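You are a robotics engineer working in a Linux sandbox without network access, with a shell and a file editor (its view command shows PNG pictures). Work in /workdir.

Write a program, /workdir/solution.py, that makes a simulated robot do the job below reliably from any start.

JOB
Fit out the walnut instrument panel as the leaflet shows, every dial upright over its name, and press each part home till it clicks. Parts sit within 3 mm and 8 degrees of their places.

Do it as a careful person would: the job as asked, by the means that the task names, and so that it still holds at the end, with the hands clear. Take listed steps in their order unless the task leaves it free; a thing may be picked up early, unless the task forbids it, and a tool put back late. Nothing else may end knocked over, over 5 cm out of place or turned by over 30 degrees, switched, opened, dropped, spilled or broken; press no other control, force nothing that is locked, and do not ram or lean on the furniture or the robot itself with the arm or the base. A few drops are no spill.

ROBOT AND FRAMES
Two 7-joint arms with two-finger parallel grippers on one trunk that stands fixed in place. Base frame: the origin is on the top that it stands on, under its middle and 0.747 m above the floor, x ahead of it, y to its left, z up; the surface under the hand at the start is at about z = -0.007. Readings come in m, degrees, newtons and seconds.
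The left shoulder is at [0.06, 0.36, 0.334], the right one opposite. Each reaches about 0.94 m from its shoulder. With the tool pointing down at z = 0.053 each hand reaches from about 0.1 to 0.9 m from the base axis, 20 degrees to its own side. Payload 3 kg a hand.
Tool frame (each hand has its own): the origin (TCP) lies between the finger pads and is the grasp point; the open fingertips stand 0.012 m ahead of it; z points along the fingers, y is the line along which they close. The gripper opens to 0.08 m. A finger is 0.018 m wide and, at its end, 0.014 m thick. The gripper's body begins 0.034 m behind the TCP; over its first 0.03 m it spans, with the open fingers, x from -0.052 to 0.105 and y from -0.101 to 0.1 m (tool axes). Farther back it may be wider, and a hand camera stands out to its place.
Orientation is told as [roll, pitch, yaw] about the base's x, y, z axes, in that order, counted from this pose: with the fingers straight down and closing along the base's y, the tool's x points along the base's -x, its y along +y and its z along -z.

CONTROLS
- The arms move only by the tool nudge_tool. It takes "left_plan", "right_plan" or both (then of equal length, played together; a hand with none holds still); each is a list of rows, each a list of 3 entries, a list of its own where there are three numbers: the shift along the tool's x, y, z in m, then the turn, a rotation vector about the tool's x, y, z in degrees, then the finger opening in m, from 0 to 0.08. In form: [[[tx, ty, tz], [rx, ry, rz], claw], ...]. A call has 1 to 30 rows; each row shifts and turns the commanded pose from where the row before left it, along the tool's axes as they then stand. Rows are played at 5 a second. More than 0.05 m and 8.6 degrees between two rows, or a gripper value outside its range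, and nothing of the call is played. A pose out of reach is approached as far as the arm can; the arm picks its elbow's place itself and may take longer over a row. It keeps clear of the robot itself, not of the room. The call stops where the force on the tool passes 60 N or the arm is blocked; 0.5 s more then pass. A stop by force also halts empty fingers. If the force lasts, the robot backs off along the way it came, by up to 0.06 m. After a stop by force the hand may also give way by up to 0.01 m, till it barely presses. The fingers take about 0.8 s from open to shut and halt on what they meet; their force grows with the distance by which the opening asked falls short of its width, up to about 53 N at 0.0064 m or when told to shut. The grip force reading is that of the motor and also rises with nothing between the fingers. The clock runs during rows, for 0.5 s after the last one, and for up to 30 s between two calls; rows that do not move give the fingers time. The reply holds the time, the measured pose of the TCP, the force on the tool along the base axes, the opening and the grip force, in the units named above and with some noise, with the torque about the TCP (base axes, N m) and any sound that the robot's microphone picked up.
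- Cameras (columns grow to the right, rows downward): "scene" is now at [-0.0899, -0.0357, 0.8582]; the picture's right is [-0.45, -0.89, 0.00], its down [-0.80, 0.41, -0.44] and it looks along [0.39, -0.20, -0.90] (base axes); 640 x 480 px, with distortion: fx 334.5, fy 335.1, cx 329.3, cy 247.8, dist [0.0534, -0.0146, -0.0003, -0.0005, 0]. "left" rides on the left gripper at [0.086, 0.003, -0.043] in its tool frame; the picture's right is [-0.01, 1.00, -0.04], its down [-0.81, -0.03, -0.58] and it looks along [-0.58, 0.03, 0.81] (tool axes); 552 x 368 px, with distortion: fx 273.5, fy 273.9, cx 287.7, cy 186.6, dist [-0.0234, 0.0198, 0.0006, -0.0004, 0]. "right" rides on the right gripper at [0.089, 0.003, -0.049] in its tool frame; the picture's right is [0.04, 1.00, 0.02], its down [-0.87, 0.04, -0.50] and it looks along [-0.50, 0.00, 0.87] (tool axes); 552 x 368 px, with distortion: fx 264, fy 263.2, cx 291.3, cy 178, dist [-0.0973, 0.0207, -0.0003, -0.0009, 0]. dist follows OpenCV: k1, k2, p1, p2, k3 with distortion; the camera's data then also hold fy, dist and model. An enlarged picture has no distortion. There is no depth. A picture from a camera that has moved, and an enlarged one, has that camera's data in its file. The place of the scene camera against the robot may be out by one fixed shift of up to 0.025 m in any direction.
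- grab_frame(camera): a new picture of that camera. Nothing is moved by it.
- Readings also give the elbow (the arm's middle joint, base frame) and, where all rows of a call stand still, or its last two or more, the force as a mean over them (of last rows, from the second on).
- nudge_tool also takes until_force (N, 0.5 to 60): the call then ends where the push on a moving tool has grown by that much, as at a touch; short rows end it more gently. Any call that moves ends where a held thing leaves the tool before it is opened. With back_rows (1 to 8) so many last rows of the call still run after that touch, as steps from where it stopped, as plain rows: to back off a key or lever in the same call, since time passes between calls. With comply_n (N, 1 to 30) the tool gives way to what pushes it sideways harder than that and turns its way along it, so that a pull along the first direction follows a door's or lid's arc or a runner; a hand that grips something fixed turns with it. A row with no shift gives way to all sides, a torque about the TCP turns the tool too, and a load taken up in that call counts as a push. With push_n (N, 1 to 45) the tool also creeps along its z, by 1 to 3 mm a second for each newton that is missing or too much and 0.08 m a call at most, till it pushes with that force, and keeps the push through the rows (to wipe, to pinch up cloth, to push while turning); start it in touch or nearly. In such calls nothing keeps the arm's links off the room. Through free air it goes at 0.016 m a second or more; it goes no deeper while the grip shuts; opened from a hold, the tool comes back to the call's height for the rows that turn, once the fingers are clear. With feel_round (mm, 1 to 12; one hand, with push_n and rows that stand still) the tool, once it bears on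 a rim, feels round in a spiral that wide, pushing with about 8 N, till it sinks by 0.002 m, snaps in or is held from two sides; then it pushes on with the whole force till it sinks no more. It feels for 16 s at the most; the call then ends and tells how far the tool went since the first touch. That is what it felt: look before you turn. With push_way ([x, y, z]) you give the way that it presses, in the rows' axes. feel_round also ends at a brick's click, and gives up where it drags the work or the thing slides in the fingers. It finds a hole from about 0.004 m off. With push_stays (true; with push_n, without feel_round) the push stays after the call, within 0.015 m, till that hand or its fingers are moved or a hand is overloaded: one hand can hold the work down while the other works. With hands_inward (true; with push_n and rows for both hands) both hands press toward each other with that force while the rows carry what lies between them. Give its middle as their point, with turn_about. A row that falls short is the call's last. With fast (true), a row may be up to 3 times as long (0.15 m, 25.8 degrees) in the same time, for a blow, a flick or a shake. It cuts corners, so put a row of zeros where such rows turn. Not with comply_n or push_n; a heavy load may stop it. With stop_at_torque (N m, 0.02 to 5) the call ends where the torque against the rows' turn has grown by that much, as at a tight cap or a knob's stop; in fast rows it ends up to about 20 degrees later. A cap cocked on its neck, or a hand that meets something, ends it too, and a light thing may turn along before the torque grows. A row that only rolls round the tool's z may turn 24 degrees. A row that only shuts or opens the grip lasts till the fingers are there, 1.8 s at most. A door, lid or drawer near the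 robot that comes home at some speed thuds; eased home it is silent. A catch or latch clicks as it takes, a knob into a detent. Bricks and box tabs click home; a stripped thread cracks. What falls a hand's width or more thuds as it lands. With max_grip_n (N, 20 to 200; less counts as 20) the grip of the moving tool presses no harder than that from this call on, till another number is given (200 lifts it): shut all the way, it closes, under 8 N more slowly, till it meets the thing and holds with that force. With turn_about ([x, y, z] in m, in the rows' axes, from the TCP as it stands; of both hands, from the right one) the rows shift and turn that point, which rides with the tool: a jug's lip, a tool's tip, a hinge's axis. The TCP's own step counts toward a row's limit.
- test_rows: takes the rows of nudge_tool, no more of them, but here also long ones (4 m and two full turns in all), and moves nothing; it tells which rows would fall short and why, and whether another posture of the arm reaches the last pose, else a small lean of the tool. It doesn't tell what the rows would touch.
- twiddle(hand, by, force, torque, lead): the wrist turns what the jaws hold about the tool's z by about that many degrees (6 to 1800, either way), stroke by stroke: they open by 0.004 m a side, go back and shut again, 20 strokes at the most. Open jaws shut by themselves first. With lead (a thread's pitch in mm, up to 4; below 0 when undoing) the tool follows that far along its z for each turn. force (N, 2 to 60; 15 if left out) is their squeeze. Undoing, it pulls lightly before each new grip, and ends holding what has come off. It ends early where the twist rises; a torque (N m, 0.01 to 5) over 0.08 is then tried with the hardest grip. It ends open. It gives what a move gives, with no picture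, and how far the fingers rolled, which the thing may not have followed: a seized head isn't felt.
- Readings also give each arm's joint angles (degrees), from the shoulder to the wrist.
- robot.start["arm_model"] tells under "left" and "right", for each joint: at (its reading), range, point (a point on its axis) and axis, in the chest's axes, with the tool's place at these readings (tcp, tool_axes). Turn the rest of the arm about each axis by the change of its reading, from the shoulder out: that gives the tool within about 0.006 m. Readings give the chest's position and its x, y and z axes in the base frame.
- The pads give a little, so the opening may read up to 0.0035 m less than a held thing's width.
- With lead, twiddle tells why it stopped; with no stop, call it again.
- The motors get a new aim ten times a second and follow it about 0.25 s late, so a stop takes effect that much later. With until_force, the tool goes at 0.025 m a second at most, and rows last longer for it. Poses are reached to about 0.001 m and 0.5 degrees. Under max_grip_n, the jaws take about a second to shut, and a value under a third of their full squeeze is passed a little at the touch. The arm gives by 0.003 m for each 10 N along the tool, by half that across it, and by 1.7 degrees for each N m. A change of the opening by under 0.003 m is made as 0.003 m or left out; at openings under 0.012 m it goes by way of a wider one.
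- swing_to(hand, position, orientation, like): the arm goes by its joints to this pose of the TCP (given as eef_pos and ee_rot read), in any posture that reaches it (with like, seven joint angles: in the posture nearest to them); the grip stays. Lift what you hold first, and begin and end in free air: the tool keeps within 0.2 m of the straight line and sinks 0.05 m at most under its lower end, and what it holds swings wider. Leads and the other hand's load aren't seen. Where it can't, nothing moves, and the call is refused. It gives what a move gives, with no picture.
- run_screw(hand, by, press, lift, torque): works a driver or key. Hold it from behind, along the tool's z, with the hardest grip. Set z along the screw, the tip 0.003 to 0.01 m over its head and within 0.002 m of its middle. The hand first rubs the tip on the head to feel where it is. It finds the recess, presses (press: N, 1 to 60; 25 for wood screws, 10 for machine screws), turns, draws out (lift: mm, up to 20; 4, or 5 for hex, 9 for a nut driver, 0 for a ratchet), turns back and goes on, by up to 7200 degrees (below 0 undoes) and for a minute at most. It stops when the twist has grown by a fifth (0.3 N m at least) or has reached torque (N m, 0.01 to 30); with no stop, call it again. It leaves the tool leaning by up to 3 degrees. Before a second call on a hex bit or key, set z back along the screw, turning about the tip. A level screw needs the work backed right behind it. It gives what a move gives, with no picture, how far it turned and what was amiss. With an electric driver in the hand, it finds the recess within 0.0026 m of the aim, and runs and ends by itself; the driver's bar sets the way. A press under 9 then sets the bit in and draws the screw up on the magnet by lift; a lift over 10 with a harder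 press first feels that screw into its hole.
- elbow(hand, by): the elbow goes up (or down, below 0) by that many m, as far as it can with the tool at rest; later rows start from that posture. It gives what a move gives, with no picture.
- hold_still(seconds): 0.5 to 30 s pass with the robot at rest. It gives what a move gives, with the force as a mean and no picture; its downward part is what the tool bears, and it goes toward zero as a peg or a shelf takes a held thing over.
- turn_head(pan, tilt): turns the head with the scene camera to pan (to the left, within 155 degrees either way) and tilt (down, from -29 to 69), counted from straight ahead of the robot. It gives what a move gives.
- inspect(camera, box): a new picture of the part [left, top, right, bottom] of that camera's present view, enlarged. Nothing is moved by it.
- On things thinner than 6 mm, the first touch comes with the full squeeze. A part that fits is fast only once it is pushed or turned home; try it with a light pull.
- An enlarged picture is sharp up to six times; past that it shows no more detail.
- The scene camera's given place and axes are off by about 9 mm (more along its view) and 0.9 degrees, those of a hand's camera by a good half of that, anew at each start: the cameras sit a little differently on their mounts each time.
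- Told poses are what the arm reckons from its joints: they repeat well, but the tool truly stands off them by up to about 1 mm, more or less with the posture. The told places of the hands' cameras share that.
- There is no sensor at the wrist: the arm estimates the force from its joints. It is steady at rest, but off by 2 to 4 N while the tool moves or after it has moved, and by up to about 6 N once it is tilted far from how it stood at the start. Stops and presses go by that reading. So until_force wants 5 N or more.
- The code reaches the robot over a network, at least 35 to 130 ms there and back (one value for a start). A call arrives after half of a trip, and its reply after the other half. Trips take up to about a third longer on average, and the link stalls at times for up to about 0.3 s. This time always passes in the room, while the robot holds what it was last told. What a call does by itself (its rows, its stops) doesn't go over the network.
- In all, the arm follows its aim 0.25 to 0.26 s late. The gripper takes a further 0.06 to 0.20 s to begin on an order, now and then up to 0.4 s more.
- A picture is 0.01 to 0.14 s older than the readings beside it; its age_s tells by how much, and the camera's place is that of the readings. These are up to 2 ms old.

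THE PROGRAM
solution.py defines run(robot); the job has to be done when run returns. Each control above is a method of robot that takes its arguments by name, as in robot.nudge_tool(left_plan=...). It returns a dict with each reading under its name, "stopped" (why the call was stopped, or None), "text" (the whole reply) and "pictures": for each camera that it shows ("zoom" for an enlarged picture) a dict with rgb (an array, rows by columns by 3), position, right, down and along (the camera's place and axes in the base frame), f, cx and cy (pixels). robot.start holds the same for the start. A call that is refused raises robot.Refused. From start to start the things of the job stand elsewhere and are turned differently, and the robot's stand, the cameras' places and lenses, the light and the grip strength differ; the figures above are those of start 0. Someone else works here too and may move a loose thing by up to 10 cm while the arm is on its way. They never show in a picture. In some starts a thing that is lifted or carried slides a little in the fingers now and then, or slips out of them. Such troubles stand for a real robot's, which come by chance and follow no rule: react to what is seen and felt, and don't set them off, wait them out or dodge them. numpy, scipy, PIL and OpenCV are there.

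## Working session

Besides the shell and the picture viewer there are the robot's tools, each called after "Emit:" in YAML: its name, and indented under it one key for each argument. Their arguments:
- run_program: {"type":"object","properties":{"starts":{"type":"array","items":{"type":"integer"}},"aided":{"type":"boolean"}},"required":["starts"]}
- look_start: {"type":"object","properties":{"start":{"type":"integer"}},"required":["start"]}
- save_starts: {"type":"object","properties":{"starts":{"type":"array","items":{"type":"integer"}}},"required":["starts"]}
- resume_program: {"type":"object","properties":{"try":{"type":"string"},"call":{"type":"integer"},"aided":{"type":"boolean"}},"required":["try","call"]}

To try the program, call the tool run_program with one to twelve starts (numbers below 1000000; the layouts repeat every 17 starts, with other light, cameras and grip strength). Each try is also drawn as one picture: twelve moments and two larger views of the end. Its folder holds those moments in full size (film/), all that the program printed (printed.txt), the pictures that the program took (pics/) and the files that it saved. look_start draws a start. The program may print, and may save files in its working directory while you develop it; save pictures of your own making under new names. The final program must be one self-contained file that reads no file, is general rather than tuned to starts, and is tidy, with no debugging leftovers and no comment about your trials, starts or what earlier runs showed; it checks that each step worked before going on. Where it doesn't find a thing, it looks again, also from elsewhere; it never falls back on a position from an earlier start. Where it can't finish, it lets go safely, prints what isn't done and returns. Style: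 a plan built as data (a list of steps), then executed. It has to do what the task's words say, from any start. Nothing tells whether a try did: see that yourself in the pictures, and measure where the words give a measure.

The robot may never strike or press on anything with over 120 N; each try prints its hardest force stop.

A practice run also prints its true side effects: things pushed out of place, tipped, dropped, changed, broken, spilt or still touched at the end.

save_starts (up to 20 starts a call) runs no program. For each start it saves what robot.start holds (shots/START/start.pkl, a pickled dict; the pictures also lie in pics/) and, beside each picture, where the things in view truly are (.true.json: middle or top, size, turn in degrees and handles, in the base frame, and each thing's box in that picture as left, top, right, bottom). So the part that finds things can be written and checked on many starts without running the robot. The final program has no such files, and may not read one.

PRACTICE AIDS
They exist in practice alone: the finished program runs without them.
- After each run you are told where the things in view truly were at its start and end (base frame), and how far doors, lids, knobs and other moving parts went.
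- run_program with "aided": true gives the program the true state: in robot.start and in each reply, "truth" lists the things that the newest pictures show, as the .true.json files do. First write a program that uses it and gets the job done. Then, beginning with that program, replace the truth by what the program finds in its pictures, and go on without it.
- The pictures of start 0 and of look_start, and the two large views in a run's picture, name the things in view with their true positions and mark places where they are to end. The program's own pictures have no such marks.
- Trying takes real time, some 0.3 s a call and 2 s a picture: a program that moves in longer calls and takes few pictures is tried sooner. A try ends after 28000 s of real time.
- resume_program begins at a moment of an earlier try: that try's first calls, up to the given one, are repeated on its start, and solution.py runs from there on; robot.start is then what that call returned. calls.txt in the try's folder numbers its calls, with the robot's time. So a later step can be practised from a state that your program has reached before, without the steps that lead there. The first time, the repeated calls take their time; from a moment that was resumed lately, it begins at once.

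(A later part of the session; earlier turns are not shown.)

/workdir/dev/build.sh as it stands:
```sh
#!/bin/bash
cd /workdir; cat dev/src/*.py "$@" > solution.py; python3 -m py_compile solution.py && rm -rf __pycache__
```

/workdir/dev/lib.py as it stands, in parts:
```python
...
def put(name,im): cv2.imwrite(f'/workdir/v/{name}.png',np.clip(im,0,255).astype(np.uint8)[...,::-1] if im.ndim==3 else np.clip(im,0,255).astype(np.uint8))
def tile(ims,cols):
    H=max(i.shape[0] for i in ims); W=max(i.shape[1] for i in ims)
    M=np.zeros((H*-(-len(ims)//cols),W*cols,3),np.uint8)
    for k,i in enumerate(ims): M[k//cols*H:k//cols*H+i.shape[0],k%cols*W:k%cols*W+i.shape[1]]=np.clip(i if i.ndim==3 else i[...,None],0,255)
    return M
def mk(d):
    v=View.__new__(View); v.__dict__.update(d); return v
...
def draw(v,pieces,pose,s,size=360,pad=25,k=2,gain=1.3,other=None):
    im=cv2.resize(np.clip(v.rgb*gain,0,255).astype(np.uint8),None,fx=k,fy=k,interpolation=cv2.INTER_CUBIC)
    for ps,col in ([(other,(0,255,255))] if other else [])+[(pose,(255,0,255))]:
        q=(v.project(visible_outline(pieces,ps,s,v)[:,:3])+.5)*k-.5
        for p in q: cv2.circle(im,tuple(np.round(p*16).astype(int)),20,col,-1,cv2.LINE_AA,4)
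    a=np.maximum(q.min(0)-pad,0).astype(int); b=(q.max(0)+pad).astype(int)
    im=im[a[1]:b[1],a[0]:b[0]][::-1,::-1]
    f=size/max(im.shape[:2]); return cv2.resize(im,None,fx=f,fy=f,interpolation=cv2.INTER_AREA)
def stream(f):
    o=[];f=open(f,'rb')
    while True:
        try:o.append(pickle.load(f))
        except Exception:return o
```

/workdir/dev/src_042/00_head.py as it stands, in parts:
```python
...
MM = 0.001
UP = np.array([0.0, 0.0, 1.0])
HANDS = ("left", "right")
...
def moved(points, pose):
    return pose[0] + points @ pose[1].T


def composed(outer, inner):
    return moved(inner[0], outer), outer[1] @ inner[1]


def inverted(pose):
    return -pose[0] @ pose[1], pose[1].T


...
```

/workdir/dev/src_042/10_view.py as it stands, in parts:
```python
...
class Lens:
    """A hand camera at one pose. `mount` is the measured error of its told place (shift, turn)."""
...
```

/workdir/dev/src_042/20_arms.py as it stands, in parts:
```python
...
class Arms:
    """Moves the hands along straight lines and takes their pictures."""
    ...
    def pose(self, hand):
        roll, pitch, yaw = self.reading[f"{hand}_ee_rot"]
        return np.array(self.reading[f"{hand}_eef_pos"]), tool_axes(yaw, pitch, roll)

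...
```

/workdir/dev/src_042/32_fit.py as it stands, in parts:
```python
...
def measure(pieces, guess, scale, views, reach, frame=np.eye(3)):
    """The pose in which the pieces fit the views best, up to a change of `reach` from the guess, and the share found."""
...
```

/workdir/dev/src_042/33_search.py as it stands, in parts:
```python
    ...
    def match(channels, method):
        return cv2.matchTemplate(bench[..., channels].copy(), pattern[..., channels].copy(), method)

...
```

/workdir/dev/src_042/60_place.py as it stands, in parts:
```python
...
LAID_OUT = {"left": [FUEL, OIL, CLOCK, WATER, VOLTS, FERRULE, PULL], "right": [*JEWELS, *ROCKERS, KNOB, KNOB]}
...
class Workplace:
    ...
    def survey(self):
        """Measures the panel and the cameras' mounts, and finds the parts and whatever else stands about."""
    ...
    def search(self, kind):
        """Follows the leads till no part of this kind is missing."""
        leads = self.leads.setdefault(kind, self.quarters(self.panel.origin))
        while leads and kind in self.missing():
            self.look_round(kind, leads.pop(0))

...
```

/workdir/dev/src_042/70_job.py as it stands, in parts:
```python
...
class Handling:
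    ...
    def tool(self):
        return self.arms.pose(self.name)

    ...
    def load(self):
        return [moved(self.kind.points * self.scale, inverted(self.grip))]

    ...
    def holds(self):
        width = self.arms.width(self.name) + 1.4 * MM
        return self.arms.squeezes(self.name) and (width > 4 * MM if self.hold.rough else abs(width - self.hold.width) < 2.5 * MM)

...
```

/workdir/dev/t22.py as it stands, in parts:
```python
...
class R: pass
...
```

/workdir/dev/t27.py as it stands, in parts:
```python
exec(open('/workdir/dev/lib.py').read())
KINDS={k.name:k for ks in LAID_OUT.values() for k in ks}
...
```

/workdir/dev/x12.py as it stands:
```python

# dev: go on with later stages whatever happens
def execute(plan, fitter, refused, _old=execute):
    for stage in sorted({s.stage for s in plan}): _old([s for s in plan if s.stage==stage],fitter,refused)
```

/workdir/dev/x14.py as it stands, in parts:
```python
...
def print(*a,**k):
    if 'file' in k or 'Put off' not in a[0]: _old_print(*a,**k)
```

```bash
cd /workdir; cat > /tmp/p.py <<'EOF'
import re,glob,numpy as np
E=[];S=[]
for f in glob.glob('/workdir/runs/04[123]_*/log.txt'):
    L=open(f).read().split('\n')
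    for i,l in enumerate(L):
        if l=='  check_hold':
            j=i-1
            while ' e[' not in L[j]: j-=1
            e=np.linalg.norm(np.array(re.search(r' e\[([^\]]*)\]',L[j])[1].split(),float)); E.append(e)
            s1,s2=[float(re.search(r'share (\S+)',L[i+k])[1]) for k in (1,2)]
            k=2 if s2>max(s1+.12,.45) else 1
            if k==2 or e>2:
                h=[x for x in L[:i] if x.startswith('==')][-1]
                print(f[14:25],h[3:16],'e%.1f'%e,s1,s2,k,re.findall(r'\[[^\]]*\]',L[i+k])[0],'true1',re.findall(r' d(\[[^\]]*\])',L[i+1]),'true2',re.findall(r' d(\[[^\]]*\])',L[i+2]))
print(len(E),np.percentile(E,[50,90,97,100]))
EOF
python3 /tmp/p.py; cat > solution.py <<'EOF'
def run(robot):
    r=robot.inspect(camera='left',box=[100,100,300,233]); print(list(r)); print(r['text'][:300]); print({k:v for k,v in r['pictures']['zoom'].items() if k!='rgb'})
    r=robot.grab_frame(camera='left'); print(list(r))
EOF
```

```text
042_start48 blue jewel (- e0.9 0.46 0.75 2 [0.7 0.4 0.0] true1 ['[0 1 -0]'] true2 ['[-0 0 -0]']
042_start48 yellow jewel  e1.0 0.54 0.78 2 [0.5 0.4 -0.1] true1 ['[-0 0 1]'] true2 ['[-1 -0 1]']
042_start48 orange jewel  e1.3 0.53 0.82 2 [-0.6 0.3 1.5] true1 ['[-1 1 -0]'] true2 ['[-0 0 -2]']
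042_start48 green jewel ( e0.3 0.34 0.84 2 [0.3 0.1 1.5] true1 ['[0 1 0]'] true2 ['[-0 1 -1]']
042_start48 knob (-174, - e2.1 0.49 0.54 1 [-0.2 0.1 -0.0] true1 ['[44 22 -34]'] true2 ['[44 22 -34]']
041_start44 green jewel ( e2.1 0.23 0.84 2 [-0.2 -0.4 2.3] true1 ['[-0 1 1]'] true2 ['[0 1 -2]']
041_start44 blue jewel (- e1.4 0.42 0.86 2 [0.2 -0.3 0.5] true1 ['[-0 0 -1]'] true2 ['[-1 1 -1]']
041_start44 yellow jewel  e0.8 0.42 0.75 2 [-0.7 -0.4 1.1] true1 ['[-1 1 -0]'] true2 ['[-1 1 -2]']
041_start44 orange jewel  e0.7 0.69 0.85 2 [-0.7 -0.4 1.3] true1 ['[-1 1 -0]'] true2 ['[0 1 -2]']
041_start44 knob (-174, - e2.1 0.36 0.42 1 [0.1 -0.0 0.0] true1 ['[-1 1 -1]'] true2 ['[-0 1 -1]']
043_start56 red jewel (-1 e0.7 0.56 0.74 2 [-0.3 -0.1 0.6] true1 ['[0 1 0]'] true2 ['[1 1 -0]']
043_start56 blue jewel (- e1.1 0.57 0.96 2 [0.0 -0.1 0.9] true1 ['[0 -0 1]'] true2 ['[0 -0 -0]']
043_start56 black rocker  e1.4 0.34 0.5 2 [0.4 0.0 0.5] true1 ['[0 1 0]'] true2 ['[-0 1 -0]']
043_start56 knob (-174, - e1.5 0.51 0.65 2 [-0.1 0.1 0.7] true1 ['[40 21 -36]'] true2 ['[41 21 -37]']
041_start45 green jewel ( e2.3 0.77 0.79 1 [0.1 0.1 -0.0] true1 ['[-0 -0 -0]'] true2 ['[-0 -0 0]']
041_start45 red jewel (-1 e3.4 0.51 0.36 1 [0.1 -0.3 0.0] true1 ['[-1 1 1]'] true2 ['[-1 0 2]']
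041_start45 knob (-174, - e2.2 0.44 0.48 1 [0.1 -0.2 0.0] true1 ['[45 16 -33]'] true2 ['[45 16 -33]']
043_start59 red jewel (-1 e0.4 0.41 0.75 2 [0.5 0.0 1.1] true1 ['[-0 1 1]'] true2 ['[-1 1 0]']
043_start59 black rocker  e1.4 0.3 0.46 2 [0.3 -0.0 0.4] true1 ['[1 0 1]'] true2 ['[0 0 1]']
043_start59 red rocker (- e2.2 0.49 0.57 1 [0.0 0.3 0.0] true1 ['[-0 -0 1]'] true2 ['[0 -0 0]']
043_start59 knob (-174, - e0.9 0.4 0.54 2 [-0.5 0.2 0.7] true1 ['[49 18 -37]'] true2 ['[50 18 -38]']
043_start52 water gauge ( e2.0 0.63 0.71 1 [0.7 -0.3 0.2] true1 ['[1 0 1]'] true2 ['[1 -0 1]']
043_start52 green jewel ( e2.1 0.82 0.82 1 [-0.1 0.1 0.0] true1 ['[-1 1 0]'] true2 ['[-1 1 1]']
043_start52 red jewel (-1 e0.8 0.31 0.65 2 [-1.5 -0.2 -1.6] true1 ['[-1 -0 -0]'] true2 ['[0 -0 1]']
043_start52 black rocker  e1.5 0.33 0.55 2 [0.6 0.2 -1.0] true1 ['[-0 1 -1]'] true2 ['[-1 0 -0]']
043_start52 red rocker (- e2.2 0.68 0.66 1 [0.4 0.1 0.1] true1 ['[-1 -0 0]'] true2 ['[-0 -0 -0]']
043_start52 black rocker  e0.6 0.21 0.63 2 [-0.4 0.1 -2.0] true1 ['[1 -0 -3]'] true2 ['[0 -0 -0]']
043_start52 knob (-174, - e0.8 0.52 0.65 2 [-0.5 0.1 0.6] true1 ['[43 18 -34]'] true2 ['[43 18 -34]']
043_start60 red rocker (- e1.2 0.4 0.67 2 [-0.4 -0.0 -0.8] true1 ['[-0 -0 -2]'] true2 ['[0 -0 -1]']
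043_start53 water gauge ( e2.1 0.61 0.61 1 [-0.3 0.1 -0.0] true1 ['[-1 -0 1]'] true2 ['[-1 -0 1]']
043_start53 clock (0, 46) e1.7 0.55 0.76 2 [-0.2 0.0 1.0] true1 ['[1 -0 1]'] true2 ['[1 -0 -0]']
043_start53 green jewel ( e1.3 0.33 0.88 2 [-0.1 0.1 1.7] true1 ['[-0 -0 1]'] true2 ['[-0 -0 -1]']
043_start53 green jewel ( e1.2 0.28 0.82 2 [0.3 -0.1 0.8] true1 ['[0 -0 0]'] true2 ['[-0 -0 -1]']
043_start53 knob (174, -5 e1.8 0.5 0.63 2 [-0.4 0.3 0.7] true1 ['[43 -11 -35]'] true2 ['[43 -11 -36]']
041_start47 clock (0, 46) e0.4 0.42 0.55 2 [0.0 0.1 0.5] true1 ['[0 -1 1]'] true2 ['[1 -1 0]']
041_start47 green jewel ( e2.4 0.84 0.86 1 [-0.0 0.1 0.0] true1 ['[0 -0 -0]'] true2 ['[0 -0 -0]']
041_start47 red rocker (- e2.6 0.66 0.73 1 [0.3 0.1 0.0] true1 ['[0 -0 1]'] true2 ['[1 -0 0]']
041_start47 black rocker  e3.3 0.39 0.51 1 [0.3 0.1 0.0] true1 ['[0 0 1]'] true2 ['[0 0 0]']
042_start49 green jewel ( e1.9 0.69 0.84 2 [0.2 0.2 0.4] true1 ['[-1 -0 -0]'] true2 ['[-1 -0 -1]']
042_start49 red jewel (-1 e1.4 0.4 0.83 2 [0.4 0.4 0.7] true1 ['[-0 0 0]'] true2 ['[-1 -0 -1]']
042_start49 knob (174, -5 e0.7 0.38 0.58 2 [0.7 0.0 -5.7] true1 ['[49 -16 -37]'] true2 ['[49 -16 -32]']
041_start48 orange jewel  e0.8 0.38 0.79 2 [0.3 0.2 1.1] true1 ['[0 -0 0]'] true2 ['[-0 -1 -1]']
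043_start51 clock (0, 46) e0.2 0.48 0.69 2 [-0.3 0.1 0.7] true1 ['[-0 0 1]'] true2 ['[-0 0 0]']
043_start51 green jewel ( e1.3 0.21 0.77 2 [-0.9 -0.5 -0.3] true1 ['[-2 -0 1]'] true2 ['[-1 -0 1]']
043_start51 red jewel (-1 e0.9 0.51 0.86 2 [0.7 -0.2 0.6] true1 ['[-0 1 1]'] true2 ['[-0 1 0]']
043_start51 yellow jewel  e0.9 0.27 0.9 2 [-0.4 -0.2 -1.1] true1 ['[-1 -1 -2]'] true2 ['[-1 -1 -1]']
043_start51 red rocker (- e2.4 0.5 0.48 1 [-0.4 -0.5 -0.0] true1 ['[-0 -1 0]'] true2 ['[-0 -2 1]']
043_start51 black rocker  e2.6 0.23 0.42 1 [-0.1 -0.3 0.0] true1 ['[-1 -0 1]'] true2 ['[-1 -0 -0]']
043_start51 knob (-174, - e1.8 0.14 0.5 2 [0.2 -0.2 0.8] true1 ['[48 17 -36]'] true2 ['[48 17 -36]']
041_start50 water gauge ( e2.0 0.7 0.7 1 [0.2 0.8 -0.0] true1 ['[-0 0 0]'] true2 ['[-0 0 0]']
041_start50 green jewel ( e2.5 0.69 0.86 2 [-0.4 0.3 1.5] true1 ['[-1 -0 1]'] true2 ['[-0 -0 -0]']
041_start50 red jewel (-1 e1.4 0.45 0.68 2 [-0.3 0.1 1.4] true1 ['[-1 0 1]'] true2 ['[-1 -0 -0]']
041_start50 yellow jewel  e1.2 0.38 0.78 2 [0.5 0.1 0.4] true1 ['[-1 -0 -0]'] true2 ['[-1 -1 -1]']
041_start50 black rocker  e1.7 0.27 0.53 2 [-0.2 -0.0 1.4] true1 ['[-0 -0 1]'] true2 ['[-0 -0 -1]']
041_start50 knob (-174, - e2.1 0.41 0.51 1 [0.0 -0.0 -0.0] true1 ['[46 13 -35]'] true2 ['[46 12 -34]']
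043_start55 clock (0, 46) e1.3 0.36 0.65 2 [-1.2 -0.1 -0.1] true1 ['[0 -1 0]'] true2 ['[0 -0 0]']
043_start55 green jewel ( e3.8 0.28 0.62 2 [0.9 -0.0 -3.9] true1 ['[-2 0 0]'] true2 ['[-3 0 4]']
043_start55 orange jewel  e1.4 0.65 0.89 2 [-0.8 0.4 1.2] true1 ['[-0 -0 1]'] true2 ['[0 -0 -0]']
043_start55 blue jewel (- e1.7 0.67 0.81 2 [-0.4 0.3 1.5] true1 ['[-1 -0 1]'] true2 ['[-1 -0 -0]']
043_start55 green jewel ( e1.7 0.51 0.76 2 [-0.8 0.4 1.7] true1 ['[0 0 1]'] true2 ['[0 -0 -1]']
043_start55 black rocker  e1.4 0.25 0.53 2 [0.1 0.2 -2.0] true1 ['[1 0 -2]'] true2 ['[1 0 0]']
043_start55 choke ferrule e1.2 0.37 0.84 2 [-0.1 0.3 -1.5] true1 ['[3 60 -34]'] true2 ['[3 61 -32]']
043_start55 choke pull (0 e1.2 0.52 0.69 2 [-0.9 0.4 1.4] true1 ['[-0 0 0]'] true2 ['[0 -0 -1]']
043_start55 knob (-174, - e2.5 0.22 0.55 2 [-1.0 -0.1 -7.0] true1 ['[-2 -64 -40]'] true2 ['[-1 -64 -33]']
043_start54 water gauge ( e0.4 0.49 0.65 2 [0.3 0.1 0.1] true1 ['[-1 -0 1]'] true2 ['[-1 0 1]']
043_start54 green jewel ( e1.3 0.56 0.85 2 [0.1 0.5 0.4] true1 ['[1 0 0]'] true2 ['[1 -0 -0]']
043_start54 green jewel ( e0.8 0.34 0.86 2 [0.2 0.0 1.0] true1 ['[0 -1 1]'] true2 ['[0 -1 0]']
043_start57 green jewel ( e0.6 0.75 0.88 2 [0.3 0.1 -0.4] true1 ['[-1 0 -0]'] true2 ['[-1 0 0]']
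043_start57 black rocker  e2.5 0.67 0.72 1 [0.2 -0.2 0.0] true1 ['[-1 0 2]'] true2 ['[-1 0 1]']
043_start57 knob (174, -5 e0.6 0.5 0.7 2 [0.1 0.1 -0.3] true1 ['[43 -18 -36]'] true2 ['[43 -17 -35]']
041_start49 clock (0, 46) e0.3 0.59 0.74 2 [-0.7 -0.1 0.8] true1 ['[0 -1 -0]'] true2 ['[-0 -0 -1]']
041_start49 red jewel (-1 e1.0 0.46 0.84 2 [0.4 0.4 0.6] true1 ['[-0 0 1]'] true2 ['[-1 -0 0]']
041_start49 red rocker (- e0.4 0.43 0.61 2 [-0.6 0.5 0.9] true1 ['[-1 -1 -0]'] true2 ['[-0 -1 -1]']
041_start49 black rocker  e2.6 0.72 0.7 1 [-0.1 0.5 0.0] true1 ['[-0 -0 1]'] true2 ['[-0 -0 0]']
041_start49 choke pull (0 e2.0 0.7 0.74 1 [0.3 0.2 0.1] true1 ['[-0 -0 -1]'] true2 ['[-0 -0 -1]']
043_start58 red jewel (-1 e1.8 0.81 0.94 2 [-0.6 -0.1 0.8] true1 ['[-0 -0 0]'] true2 ['[0 -0 -1]']
043_start58 red rocker (- e0.9 0.35 0.65 2 [-0.1 -0.3 0.7] true1 ['[-0 -0 0]'] true2 ['[-0 -0 -0]']
041_start46 water gauge ( e3.4 0.64 0.63 1 [-0.0 -0.1 0.0] true1 ['[-0 -1 1]'] true2 ['[-0 -1 1]']
041_start46 clock (0, 46) e0.7 0.5 0.65 2 [-0.3 0.1 1.1] true1 ['[0 -1 1]'] true2 ['[-0 0 0]']
041_start46 green jewel ( e2.8 0.84 0.8 1 [0.0 0.1 0.0] true1 ['[-0 -0 1]'] true2 ['[1 -0 -1]']
041_start46 knob (-174, - e3.9 0.57 0.59 1 [-0.3 0.1 -0.1] true1 ['[49 20 -41]'] true2 ['[49 20 -41]']
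359 [0.99498744 1.86225176 2.46441394 3.85486705]
```

Emit:
run_program:
  starts: [2]
  aided: true

```text
start 2: the program ran to its end; ended at 0 s after 2 calls; force stops 0; side effects: none; picture: runs/044_start2/film.png
truly, at the start (base frame, m): cream choke pull middle [0.537, 0.379, 0.027], turned 19.0 degrees; fuel gauge middle [0.318, 0.433, 0.016], turned -60.0 degrees; oil gauge middle [0.204, 0.362, 0.02], turned -64.0 degrees; dash clock middle [0.216, 0.291, 0.023], turned -72.0 degrees; water gauge middle [0.463, 0.321, 0.018], turned -100.0 degrees; volt gauge middle [0.34, 0.331, 0.021], turned -87.0 degrees; green warning jewel middle [0.325, -0.323, 0.021], turned -152.0 degrees; red warning jewel middle [0.362, -0.327, 0.021], turned 54.0 degrees; blue warning jewel middle [0.367, -0.285, 0.021], turned 19.0 degrees; yellow warning jewel middle [0.33, -0.281, 0.021], turned -29.0 degrees; orange warning jewel middle [0.358, -0.368, 0.021], turned -35.0 degrees; green warning jewel middle [0.321, -0.364, 0.021], turned -143.0 degrees; black dash rocker middle [0.431, -0.242, 0.013], turned -91.0 degrees; red dash rocker middle [0.431, -0.293, 0.013], turned -107.0 degrees; black dash rocker middle [0.422, -0.362, 0.013], turned -61.0 degrees; black dash rocker middle [0.522, -0.253, 0.013], turned -118.0 degrees
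truly, at the end (base frame, m): cream choke pull middle [0.537, 0.379, 0.027], turned 19.0 degrees; fuel gauge middle [0.318, 0.433, 0.016], turned -60.0 degrees; oil gauge middle [0.204, 0.362, 0.02], turned -64.0 degrees; dash clock middle [0.216, 0.291, 0.023], turned -72.0 degrees; water gauge middle [0.463, 0.321, 0.018], turned -100.0 degrees; volt gauge middle [0.34, 0.331, 0.021], turned -87.0 degrees; green warning jewel middle [0.325, -0.323, 0.021], turned -152.0 degrees; red warning jewel middle [0.362, -0.327, 0.021], turned 54.0 degrees; blue warning jewel middle [0.367, -0.285, 0.021], turned 19.0 degrees; yellow warning jewel middle [0.33, -0.281, 0.021], turned -29.0 degrees; orange warning jewel middle [0.358, -0.368, 0.021], turned -35.0 degrees; green warning jewel middle [0.321, -0.364, 0.021], turned -143.0 degrees; black dash rocker middle [0.431, -0.242, 0.013], turned -91.0 degrees; red dash rocker middle [0.431, -0.293, 0.013], turned -107.0 degrees; black dash rocker middle [0.422, -0.362, 0.013], turned -61.0 degrees; black dash rocker middle [0.522, -0.253, 0.013], turned -118.0 degrees
['stopped', 'text', '2.71 times; it has an f, cx and cy of its own', 'truth', 'pictures']
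2.71 times; it has an f, cx and cy of its own
{'position': array([0.3583, 0.3217, 0.3606]), 'right': array([ 0.0126,  0.9999, -0.0046]), 'down': array([ 0.8472, -0.0082,  0.5312]), 'along': array([ 0.5311, -0.0106, -0.8472]), 'f': 704.2, 'cx': 484.5, 'cy': 227.0, 'age_s': 0.03}
['stopped', 'text', 'taken', 'truth', 'pictures']
```

```bash
cd /workdir && dev/build.sh dev/log.py dev/x12.py && cat > /tmp/p.py <<'EOF'
import sys; sys.argv=['']
exec(open('/workdir/dev/t22.py').read())
out=[]
for run in sorted(glob.glob('runs/04[123]_*')):
    d=load(run+'/survey.pkl'); r=R(); r.start=d['start']; A=Arms(r); cam={}
    for h in HANDS:
        l=Lens(r.start['pictures'][h],np.zeros(6)); cam[h]=composed(inverted((l.told_position,l.told_axes)),A.pose(h))
    M=[m for m in stream(run+'/measures.pkl') if m['stage']=='check_hold']
    for m,m2 in zip(M[::2],M[1::2]):
        v=mk(m['views'][0]); t=composed((v.told_position,v.told_axes),cam[v.hand])
        dd=np.linalg.norm(t[0]-v.tool[0])*1000
        out.append(dict(m,run=run[5:],fresh=t,drift=dd,second=m2['result']))
        if dd>1.2: print(run[5:],m['kind'],((t[0]-v.tool[0])*1000).round(1),'%.2f %.2f'%(m['result'][1],m2['result'][1]))
print(np.percentile([o['drift'] for o in out],[50,90,97,100]))
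pickle.dump(out,open('v/holds.pkl','wb'))
EOF
python3 /tmp/p.py; ls -la v/holds.pkl
```

```text
[0.3763 0.5923 0.7038 0.9903]
-rw-r--r-- 1 agent agent 222841303 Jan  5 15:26 v/holds.pkl
```

```bash
cd /workdir; cat > /tmp/p.py <<'EOF'
exec(open('/workdir/dev/lib.py').read())
KINDS={k.name:k for ks in LAID_OUT.values() for k in ks}
H=load('v/holds.pkl'); ims=[]
for i,m in enumerate(H):
    dz=(m['second'][0][0]-m['guess'][0])[2]*1000
    if abs(dz)>3 and m['second'][1]>max(.45,m['result'][1]+.12) or (m['run'],m['kind'])in(('041_start45','red jewel'),('043_start52','red jewel')):
        v=mk(m['views'][0]); im=draw(v,KINDS[m['kind']].pieces,m['second'][0],m['scale'],other=m['guess'],size=400,pad=50).copy()
        cv2.putText(im,'%d %s %s %.1f'%(i,m['run'],m['kind'],dz),(2,12),0,0.45,(255,255,0),1); ims.append(im)
        T=m['truth']; T=T.get('things') if isinstance(T,dict) and 'things' in T else T
        print(i,m['guess'][0],[t for t in (sum([x.get('things',[]) if isinstance(x,dict) else x for x in T.values()],[]) if isinstance(T,dict) else T) if np.linalg.norm(np.array(t['centre'][:2])-m['guess'][0][:2])<0.01])
put('a',tile(ims,5))
EOF
python3 /tmp/p.py | cut -c1-400
```

```text
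25 [ 0.3155 -0.1753  0.1128] [{'name': 'red warning jewel', 'centre': [0.315, -0.175, 0.097], 'size': [0.017, 0.017, 0.033], 'yaw': -83.0, 'tilt': 3, 'foot_top_z': [0.08, 0.114]}]
168 [ 0.2577 -0.3641  0.1233] []
194 [ 0.303  -0.08    0.1103] [{'name': 'red warning jewel', 'centre': [0.302, -0.08, 0.093], 'size': [0.017, 0.017, 0.032], 'yaw': -163.0, 'tilt': 4, 'foot_top_z': [0.076, 0.11]}]
250 [0.2908 0.3439 0.1277] [{'name': 'green warning jewel', 'centre': [0.289, 0.344, 0.109], 'size': [0.019, 0.019, 0.037], 'yaw': 76.0, 'tilt': 0, 'foot_top_z': [0.091, 0.128]}]
262 [0.2366 0.3276 0.1289] []
```

View /workdir/v/a.png

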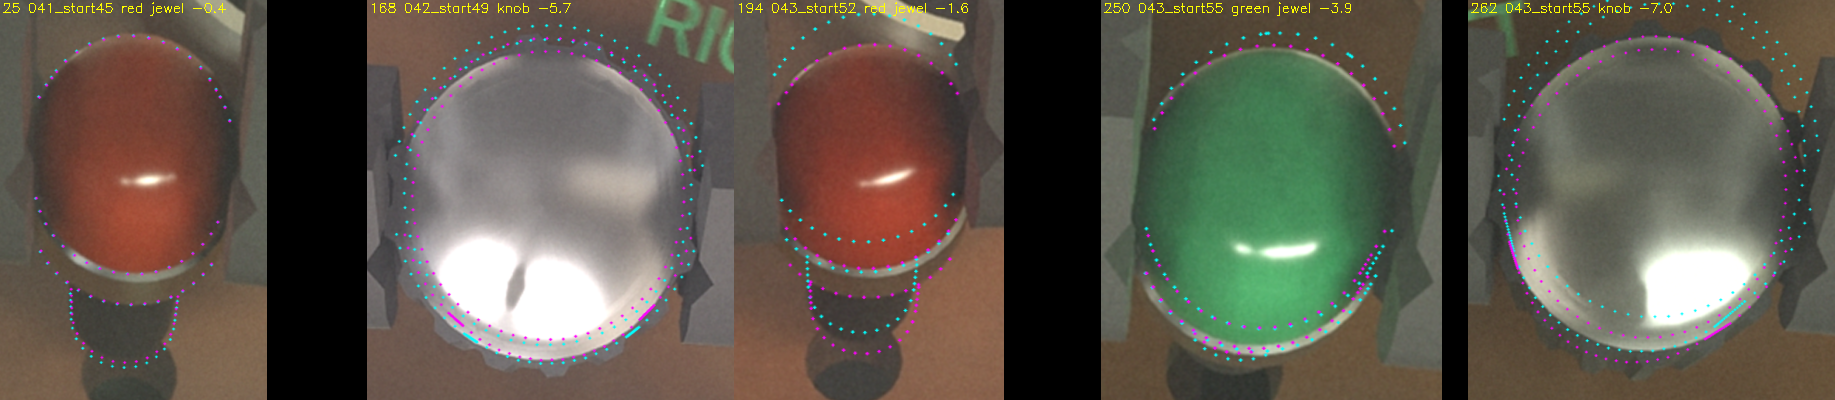

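```bash
cd /workdir; cat > /tmp/p.py <<'EOF'
exec(open('/workdir/dev/lib.py').read())
KINDS={k.name:k for ks in LAID_OUT.values() for k in ks}
H=load('v/holds.pkl'); out=[]
RE=[(1, 1, 0.3, 0.5, 1, 0),(3, 1.5, 8, 0.5, 8, 0),(3,1.5,0.3,0.5,8,0),(3,1.5,4,0.5,8,0),(3,1.5,1.5,0.5,8,0),(1,1,4,0.5,4,0)]
for i,m in enumerate(H):
    T=m['truth']; T=T.get('things') if isinstance(T,dict) and 'things' in T else T
    T=[t for t in (sum([x.get('things',[]) if isinstance(x,dict) else x for x in T.values()],[]) if isinstance(T,dict) else T) if np.linalg.norm(np.array(t['centre'][:2])-m['guess'][0][:2])<0.01 and abs(t['foot_top_z'][1]-m['guess'][0][2])<0.012]
    K=KINDS[m['kind']]; v=mk(m['views'][0]); r=[]
    c=np.array(T[0]['centre']) if T else moved(-K.length/2*m['scale']*MM*UP,m['guess'])
    for reach in RE:
        p,s=measure(K.pieces,m['guess'],m['scale'],[v],reach,m['frame']); r.append([*((moved(-K.length/2*m['scale']*MM*UP,p)-c)@m['frame']*1000),s])
    r.append([*((moved(-K.length/2*m['scale']*MM*UP,m['guess'])-c)@m['frame']*1000),0])
    out.append((m['kind'].split()[-1],bool(T),np.array(r)))
pickle.dump(out,open('v/holds_r.pkl','wb'))
EOF
python3 /tmp/p.py; cat > /tmp/q.py <<'EOF'
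import pickle,numpy as np
O=pickle.load(open('/workdir/v/holds_r.pkl','rb'))
def pick(r,seq,m=0.12):
    b=seq[0]
    for k in seq[1:]:
        if r[k,3]>max(r[b,3]+m,0.45): b=k
    return r[b]
for seq in [(6,),(0,),(0,1),(0,3),(0,4),(0,2,3),(0,2,1),(0,4,3),(0,5),(0,2,5)]:
    E=np.array([pick(r,seq) for k,t,r in O if t]); l=np.hypot(E[:,0],E[:,1]); K=np.array([pick(r,seq) for k,t,r in O if not t])
    print(seq,'lat rms %.2f'%np.sqrt((l**2).mean()),'n>1.5:',(l>1.5).sum(),'n>2:',(l>2).sum(),'max %.1f'%l.max(),'z rms %.2f max %.1f'%(E[:,2].std(),abs(E[:,2]).max()),'| no truth: zmax %.1f latmax %.1f'%(abs(K[:,2]).max(),np.hypot(K[:,0],K[:,1]).max()))
EOF
python3 /tmp/q.py
```

```text
(6,) lat rms 0.78 n>1.5: 8 n>2: 1 max 2.2 z rms 0.54 max 2.7 | no truth: zmax 0.0 latmax 0.0
(0,) lat rms 0.80 n>1.5: 8 n>2: 1 max 2.2 z rms 0.54 max 2.8 | no truth: zmax 0.3 latmax 0.6
(0, 1) lat rms 0.80 n>1.5: 7 n>2: 2 max 3.1 z rms 0.58 max 3.6 | no truth: zmax 7.0 latmax 0.7
(0, 3) lat rms 0.78 n>1.5: 6 n>2: 1 max 2.2 z rms 0.53 max 1.6 | no truth: zmax 1.4 latmax 0.5
(0, 4) lat rms 0.81 n>1.5: 7 n>2: 1 max 2.2 z rms 0.53 max 2.8 | no truth: zmax 0.6 latmax 0.8
(0, 2, 3) lat rms 0.82 n>1.5: 9 n>2: 1 max 2.2 z rms 0.52 max 2.0 | no truth: zmax 1.4 latmax 1.2
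(0, 2, 1) lat rms 0.83 n>1.5: 10 n>2: 2 max 3.1 z rms 0.57 max 3.6 | no truth: zmax 7.0 latmax 1.2
(0, 4, 3) lat rms 0.80 n>1.5: 6 n>2: 1 max 2.2 z rms 0.52 max 1.8 | no truth: zmax 0.7 latmax 0.8
(0, 5) lat rms 0.79 n>1.5: 6 n>2: 1 max 2.2 z rms 0.51 max 2.3 | no truth: zmax 2.2 latmax 0.5
(0, 2, 5) lat rms 0.82 n>1.5: 9 n>2: 1 max 2.2 z rms 0.50 max 2.0 | no truth: zmax 2.2 latmax 0.7
```

```bash
cd /workdir && rm v/holds.pkl; cat > /tmp/p.py <<'EOF'
import re,glob,numpy as np,collections
D=collections.defaultdict(list); F=collections.defaultdict(list); S=collections.defaultdict(list)
for f in glob.glob('/workdir/runs/04[123]_*/log.txt'):
    L=open(f).read().split('\n')
    for i,l in enumerate(L):
        if l.startswith('=='): k=l.split(' (')[0].split()[-1]
        if l.startswith('   measure set_up'): S[k].append(float(re.search(r'share (\S+)',l)[1]))
        if l=='  press':
            j=next(j for j in range(i,i+6) if 'until_force' in L[j])
            z=lambda l:float(re.search(r'\[([^\]]*)\]',l)[1].split()[2])
            e=float(re.search(r' e\[([^\]]*)\]',L[j])[1].split()[2])-4; D[k].append(e); home=z(L[j])-e
            zs=[]
            while re.match(r'   \d',L[j]) and (not zs or z(L[j])<zs[-1]+3): zs.append(z(L[j])); j+=1
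            F[k].append(zs[-1]-home)
for k in D: print(k,len(D[k]),np.sort(D[k])[[0,1,2,3,-3,-2,-1]].round(1),'final',np.sort(F[k])[[0,1,2,3,-3,-2,-1]].round(1))
print({k:np.sort(v)[:3] for k,v in S.items()})
EOF
python3 /tmp/p.py
```

```text
gauge 76 [0.1 0.1 0.2 0.3 2.  2.  2.4] final [-0.5 -0.2 -0.1 -0.1  0.9  1.1  1.4]
clock 19 [0.3 0.4 0.5 0.7 1.8 1.8 2.1] final [-0.2 -0.2 -0.2  0.   0.6  0.7  0.8]
jewel 115 [-4.5 -3.6 -0.2 -0.2  1.8  1.9  1.9] final [-11.5  -7.9  -0.5  -0.4   1.    1.1   1.1]
rocker 75 [-0.1  0.   0.   0.1  1.9  1.9  2. ] final [-0.7 -0.6 -0.6 -0.4  1.2  1.3  1.6]
ferrule 19 [1.2 1.2 1.3 1.3 1.9 2.1 2.1] final [-0.2  0.   0.1  0.1  0.8  0.8  0.9]
pull 19 [-0.1 -0.1  0.   0.1  0.6  0.6  0.8] final [-0.5 -0.4 -0.2 -0.1  0.5  0.7  1.4]
knob 37 [0.4 0.7 0.8 0.9 1.9 2.  2.1] final [-0.3 -0.2 -0.2 -0.2  0.8  0.9  1.3]
{'gauge': array([0.64, 0.66, 0.69]), 'clock': array([0.72, 0.76, 0.81])}
```

```bash
cd /workdir && ls dev dev/src && cat dev/build.sh && cat dev/ed.py
```

```text
dev:
base.py
brief.py
build.sh
ed.py
lib.py
log.py
mont.py
press.py
rec.sh
resume.py
sab.py
src
src_038
src_042
sum.py
t1.py
t10.py
t11.py
t12.py
t13.py
t14.py
t15.py
t2.py
t20.py
t21.py
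t22.py
t23.py
t24.py
t25.py
t26.py
t27.py
t28.py
t29.py
t3.py
t30.py
t31.py
t32.py
t33.py
t4.py
t5.py
t6.py
t7.py
t8.py
t9.py
x1.py
x10.py
x11.py
x12.py
x13.py
x14.py
x2.py
x3.py
x4.py
x5.py
x6.py
x7.py
x8.py
x9.py

dev/src:
00_head.py
05_shapes.py
10_view.py
15_limb.py
20_arms.py
30_panel.py
32_fit.py
33_search.py
35_stereo.py
40_room.py
50_plan.py
60_place.py
70_job.py
90_run.py
#!/bin/bash
cd /workdir; cat dev/src/*.py "$@" > solution.py; python3 -m py_compile solution.py && rm -rf __pycache__
def sub(f,a,b,n=1):
    f='/workdir/dev/src/'+f if not f.startswith('/') else f; s=open(f).read(); assert a in s,(f,a); open(f,'w').write(s.replace(a,b,n))
```

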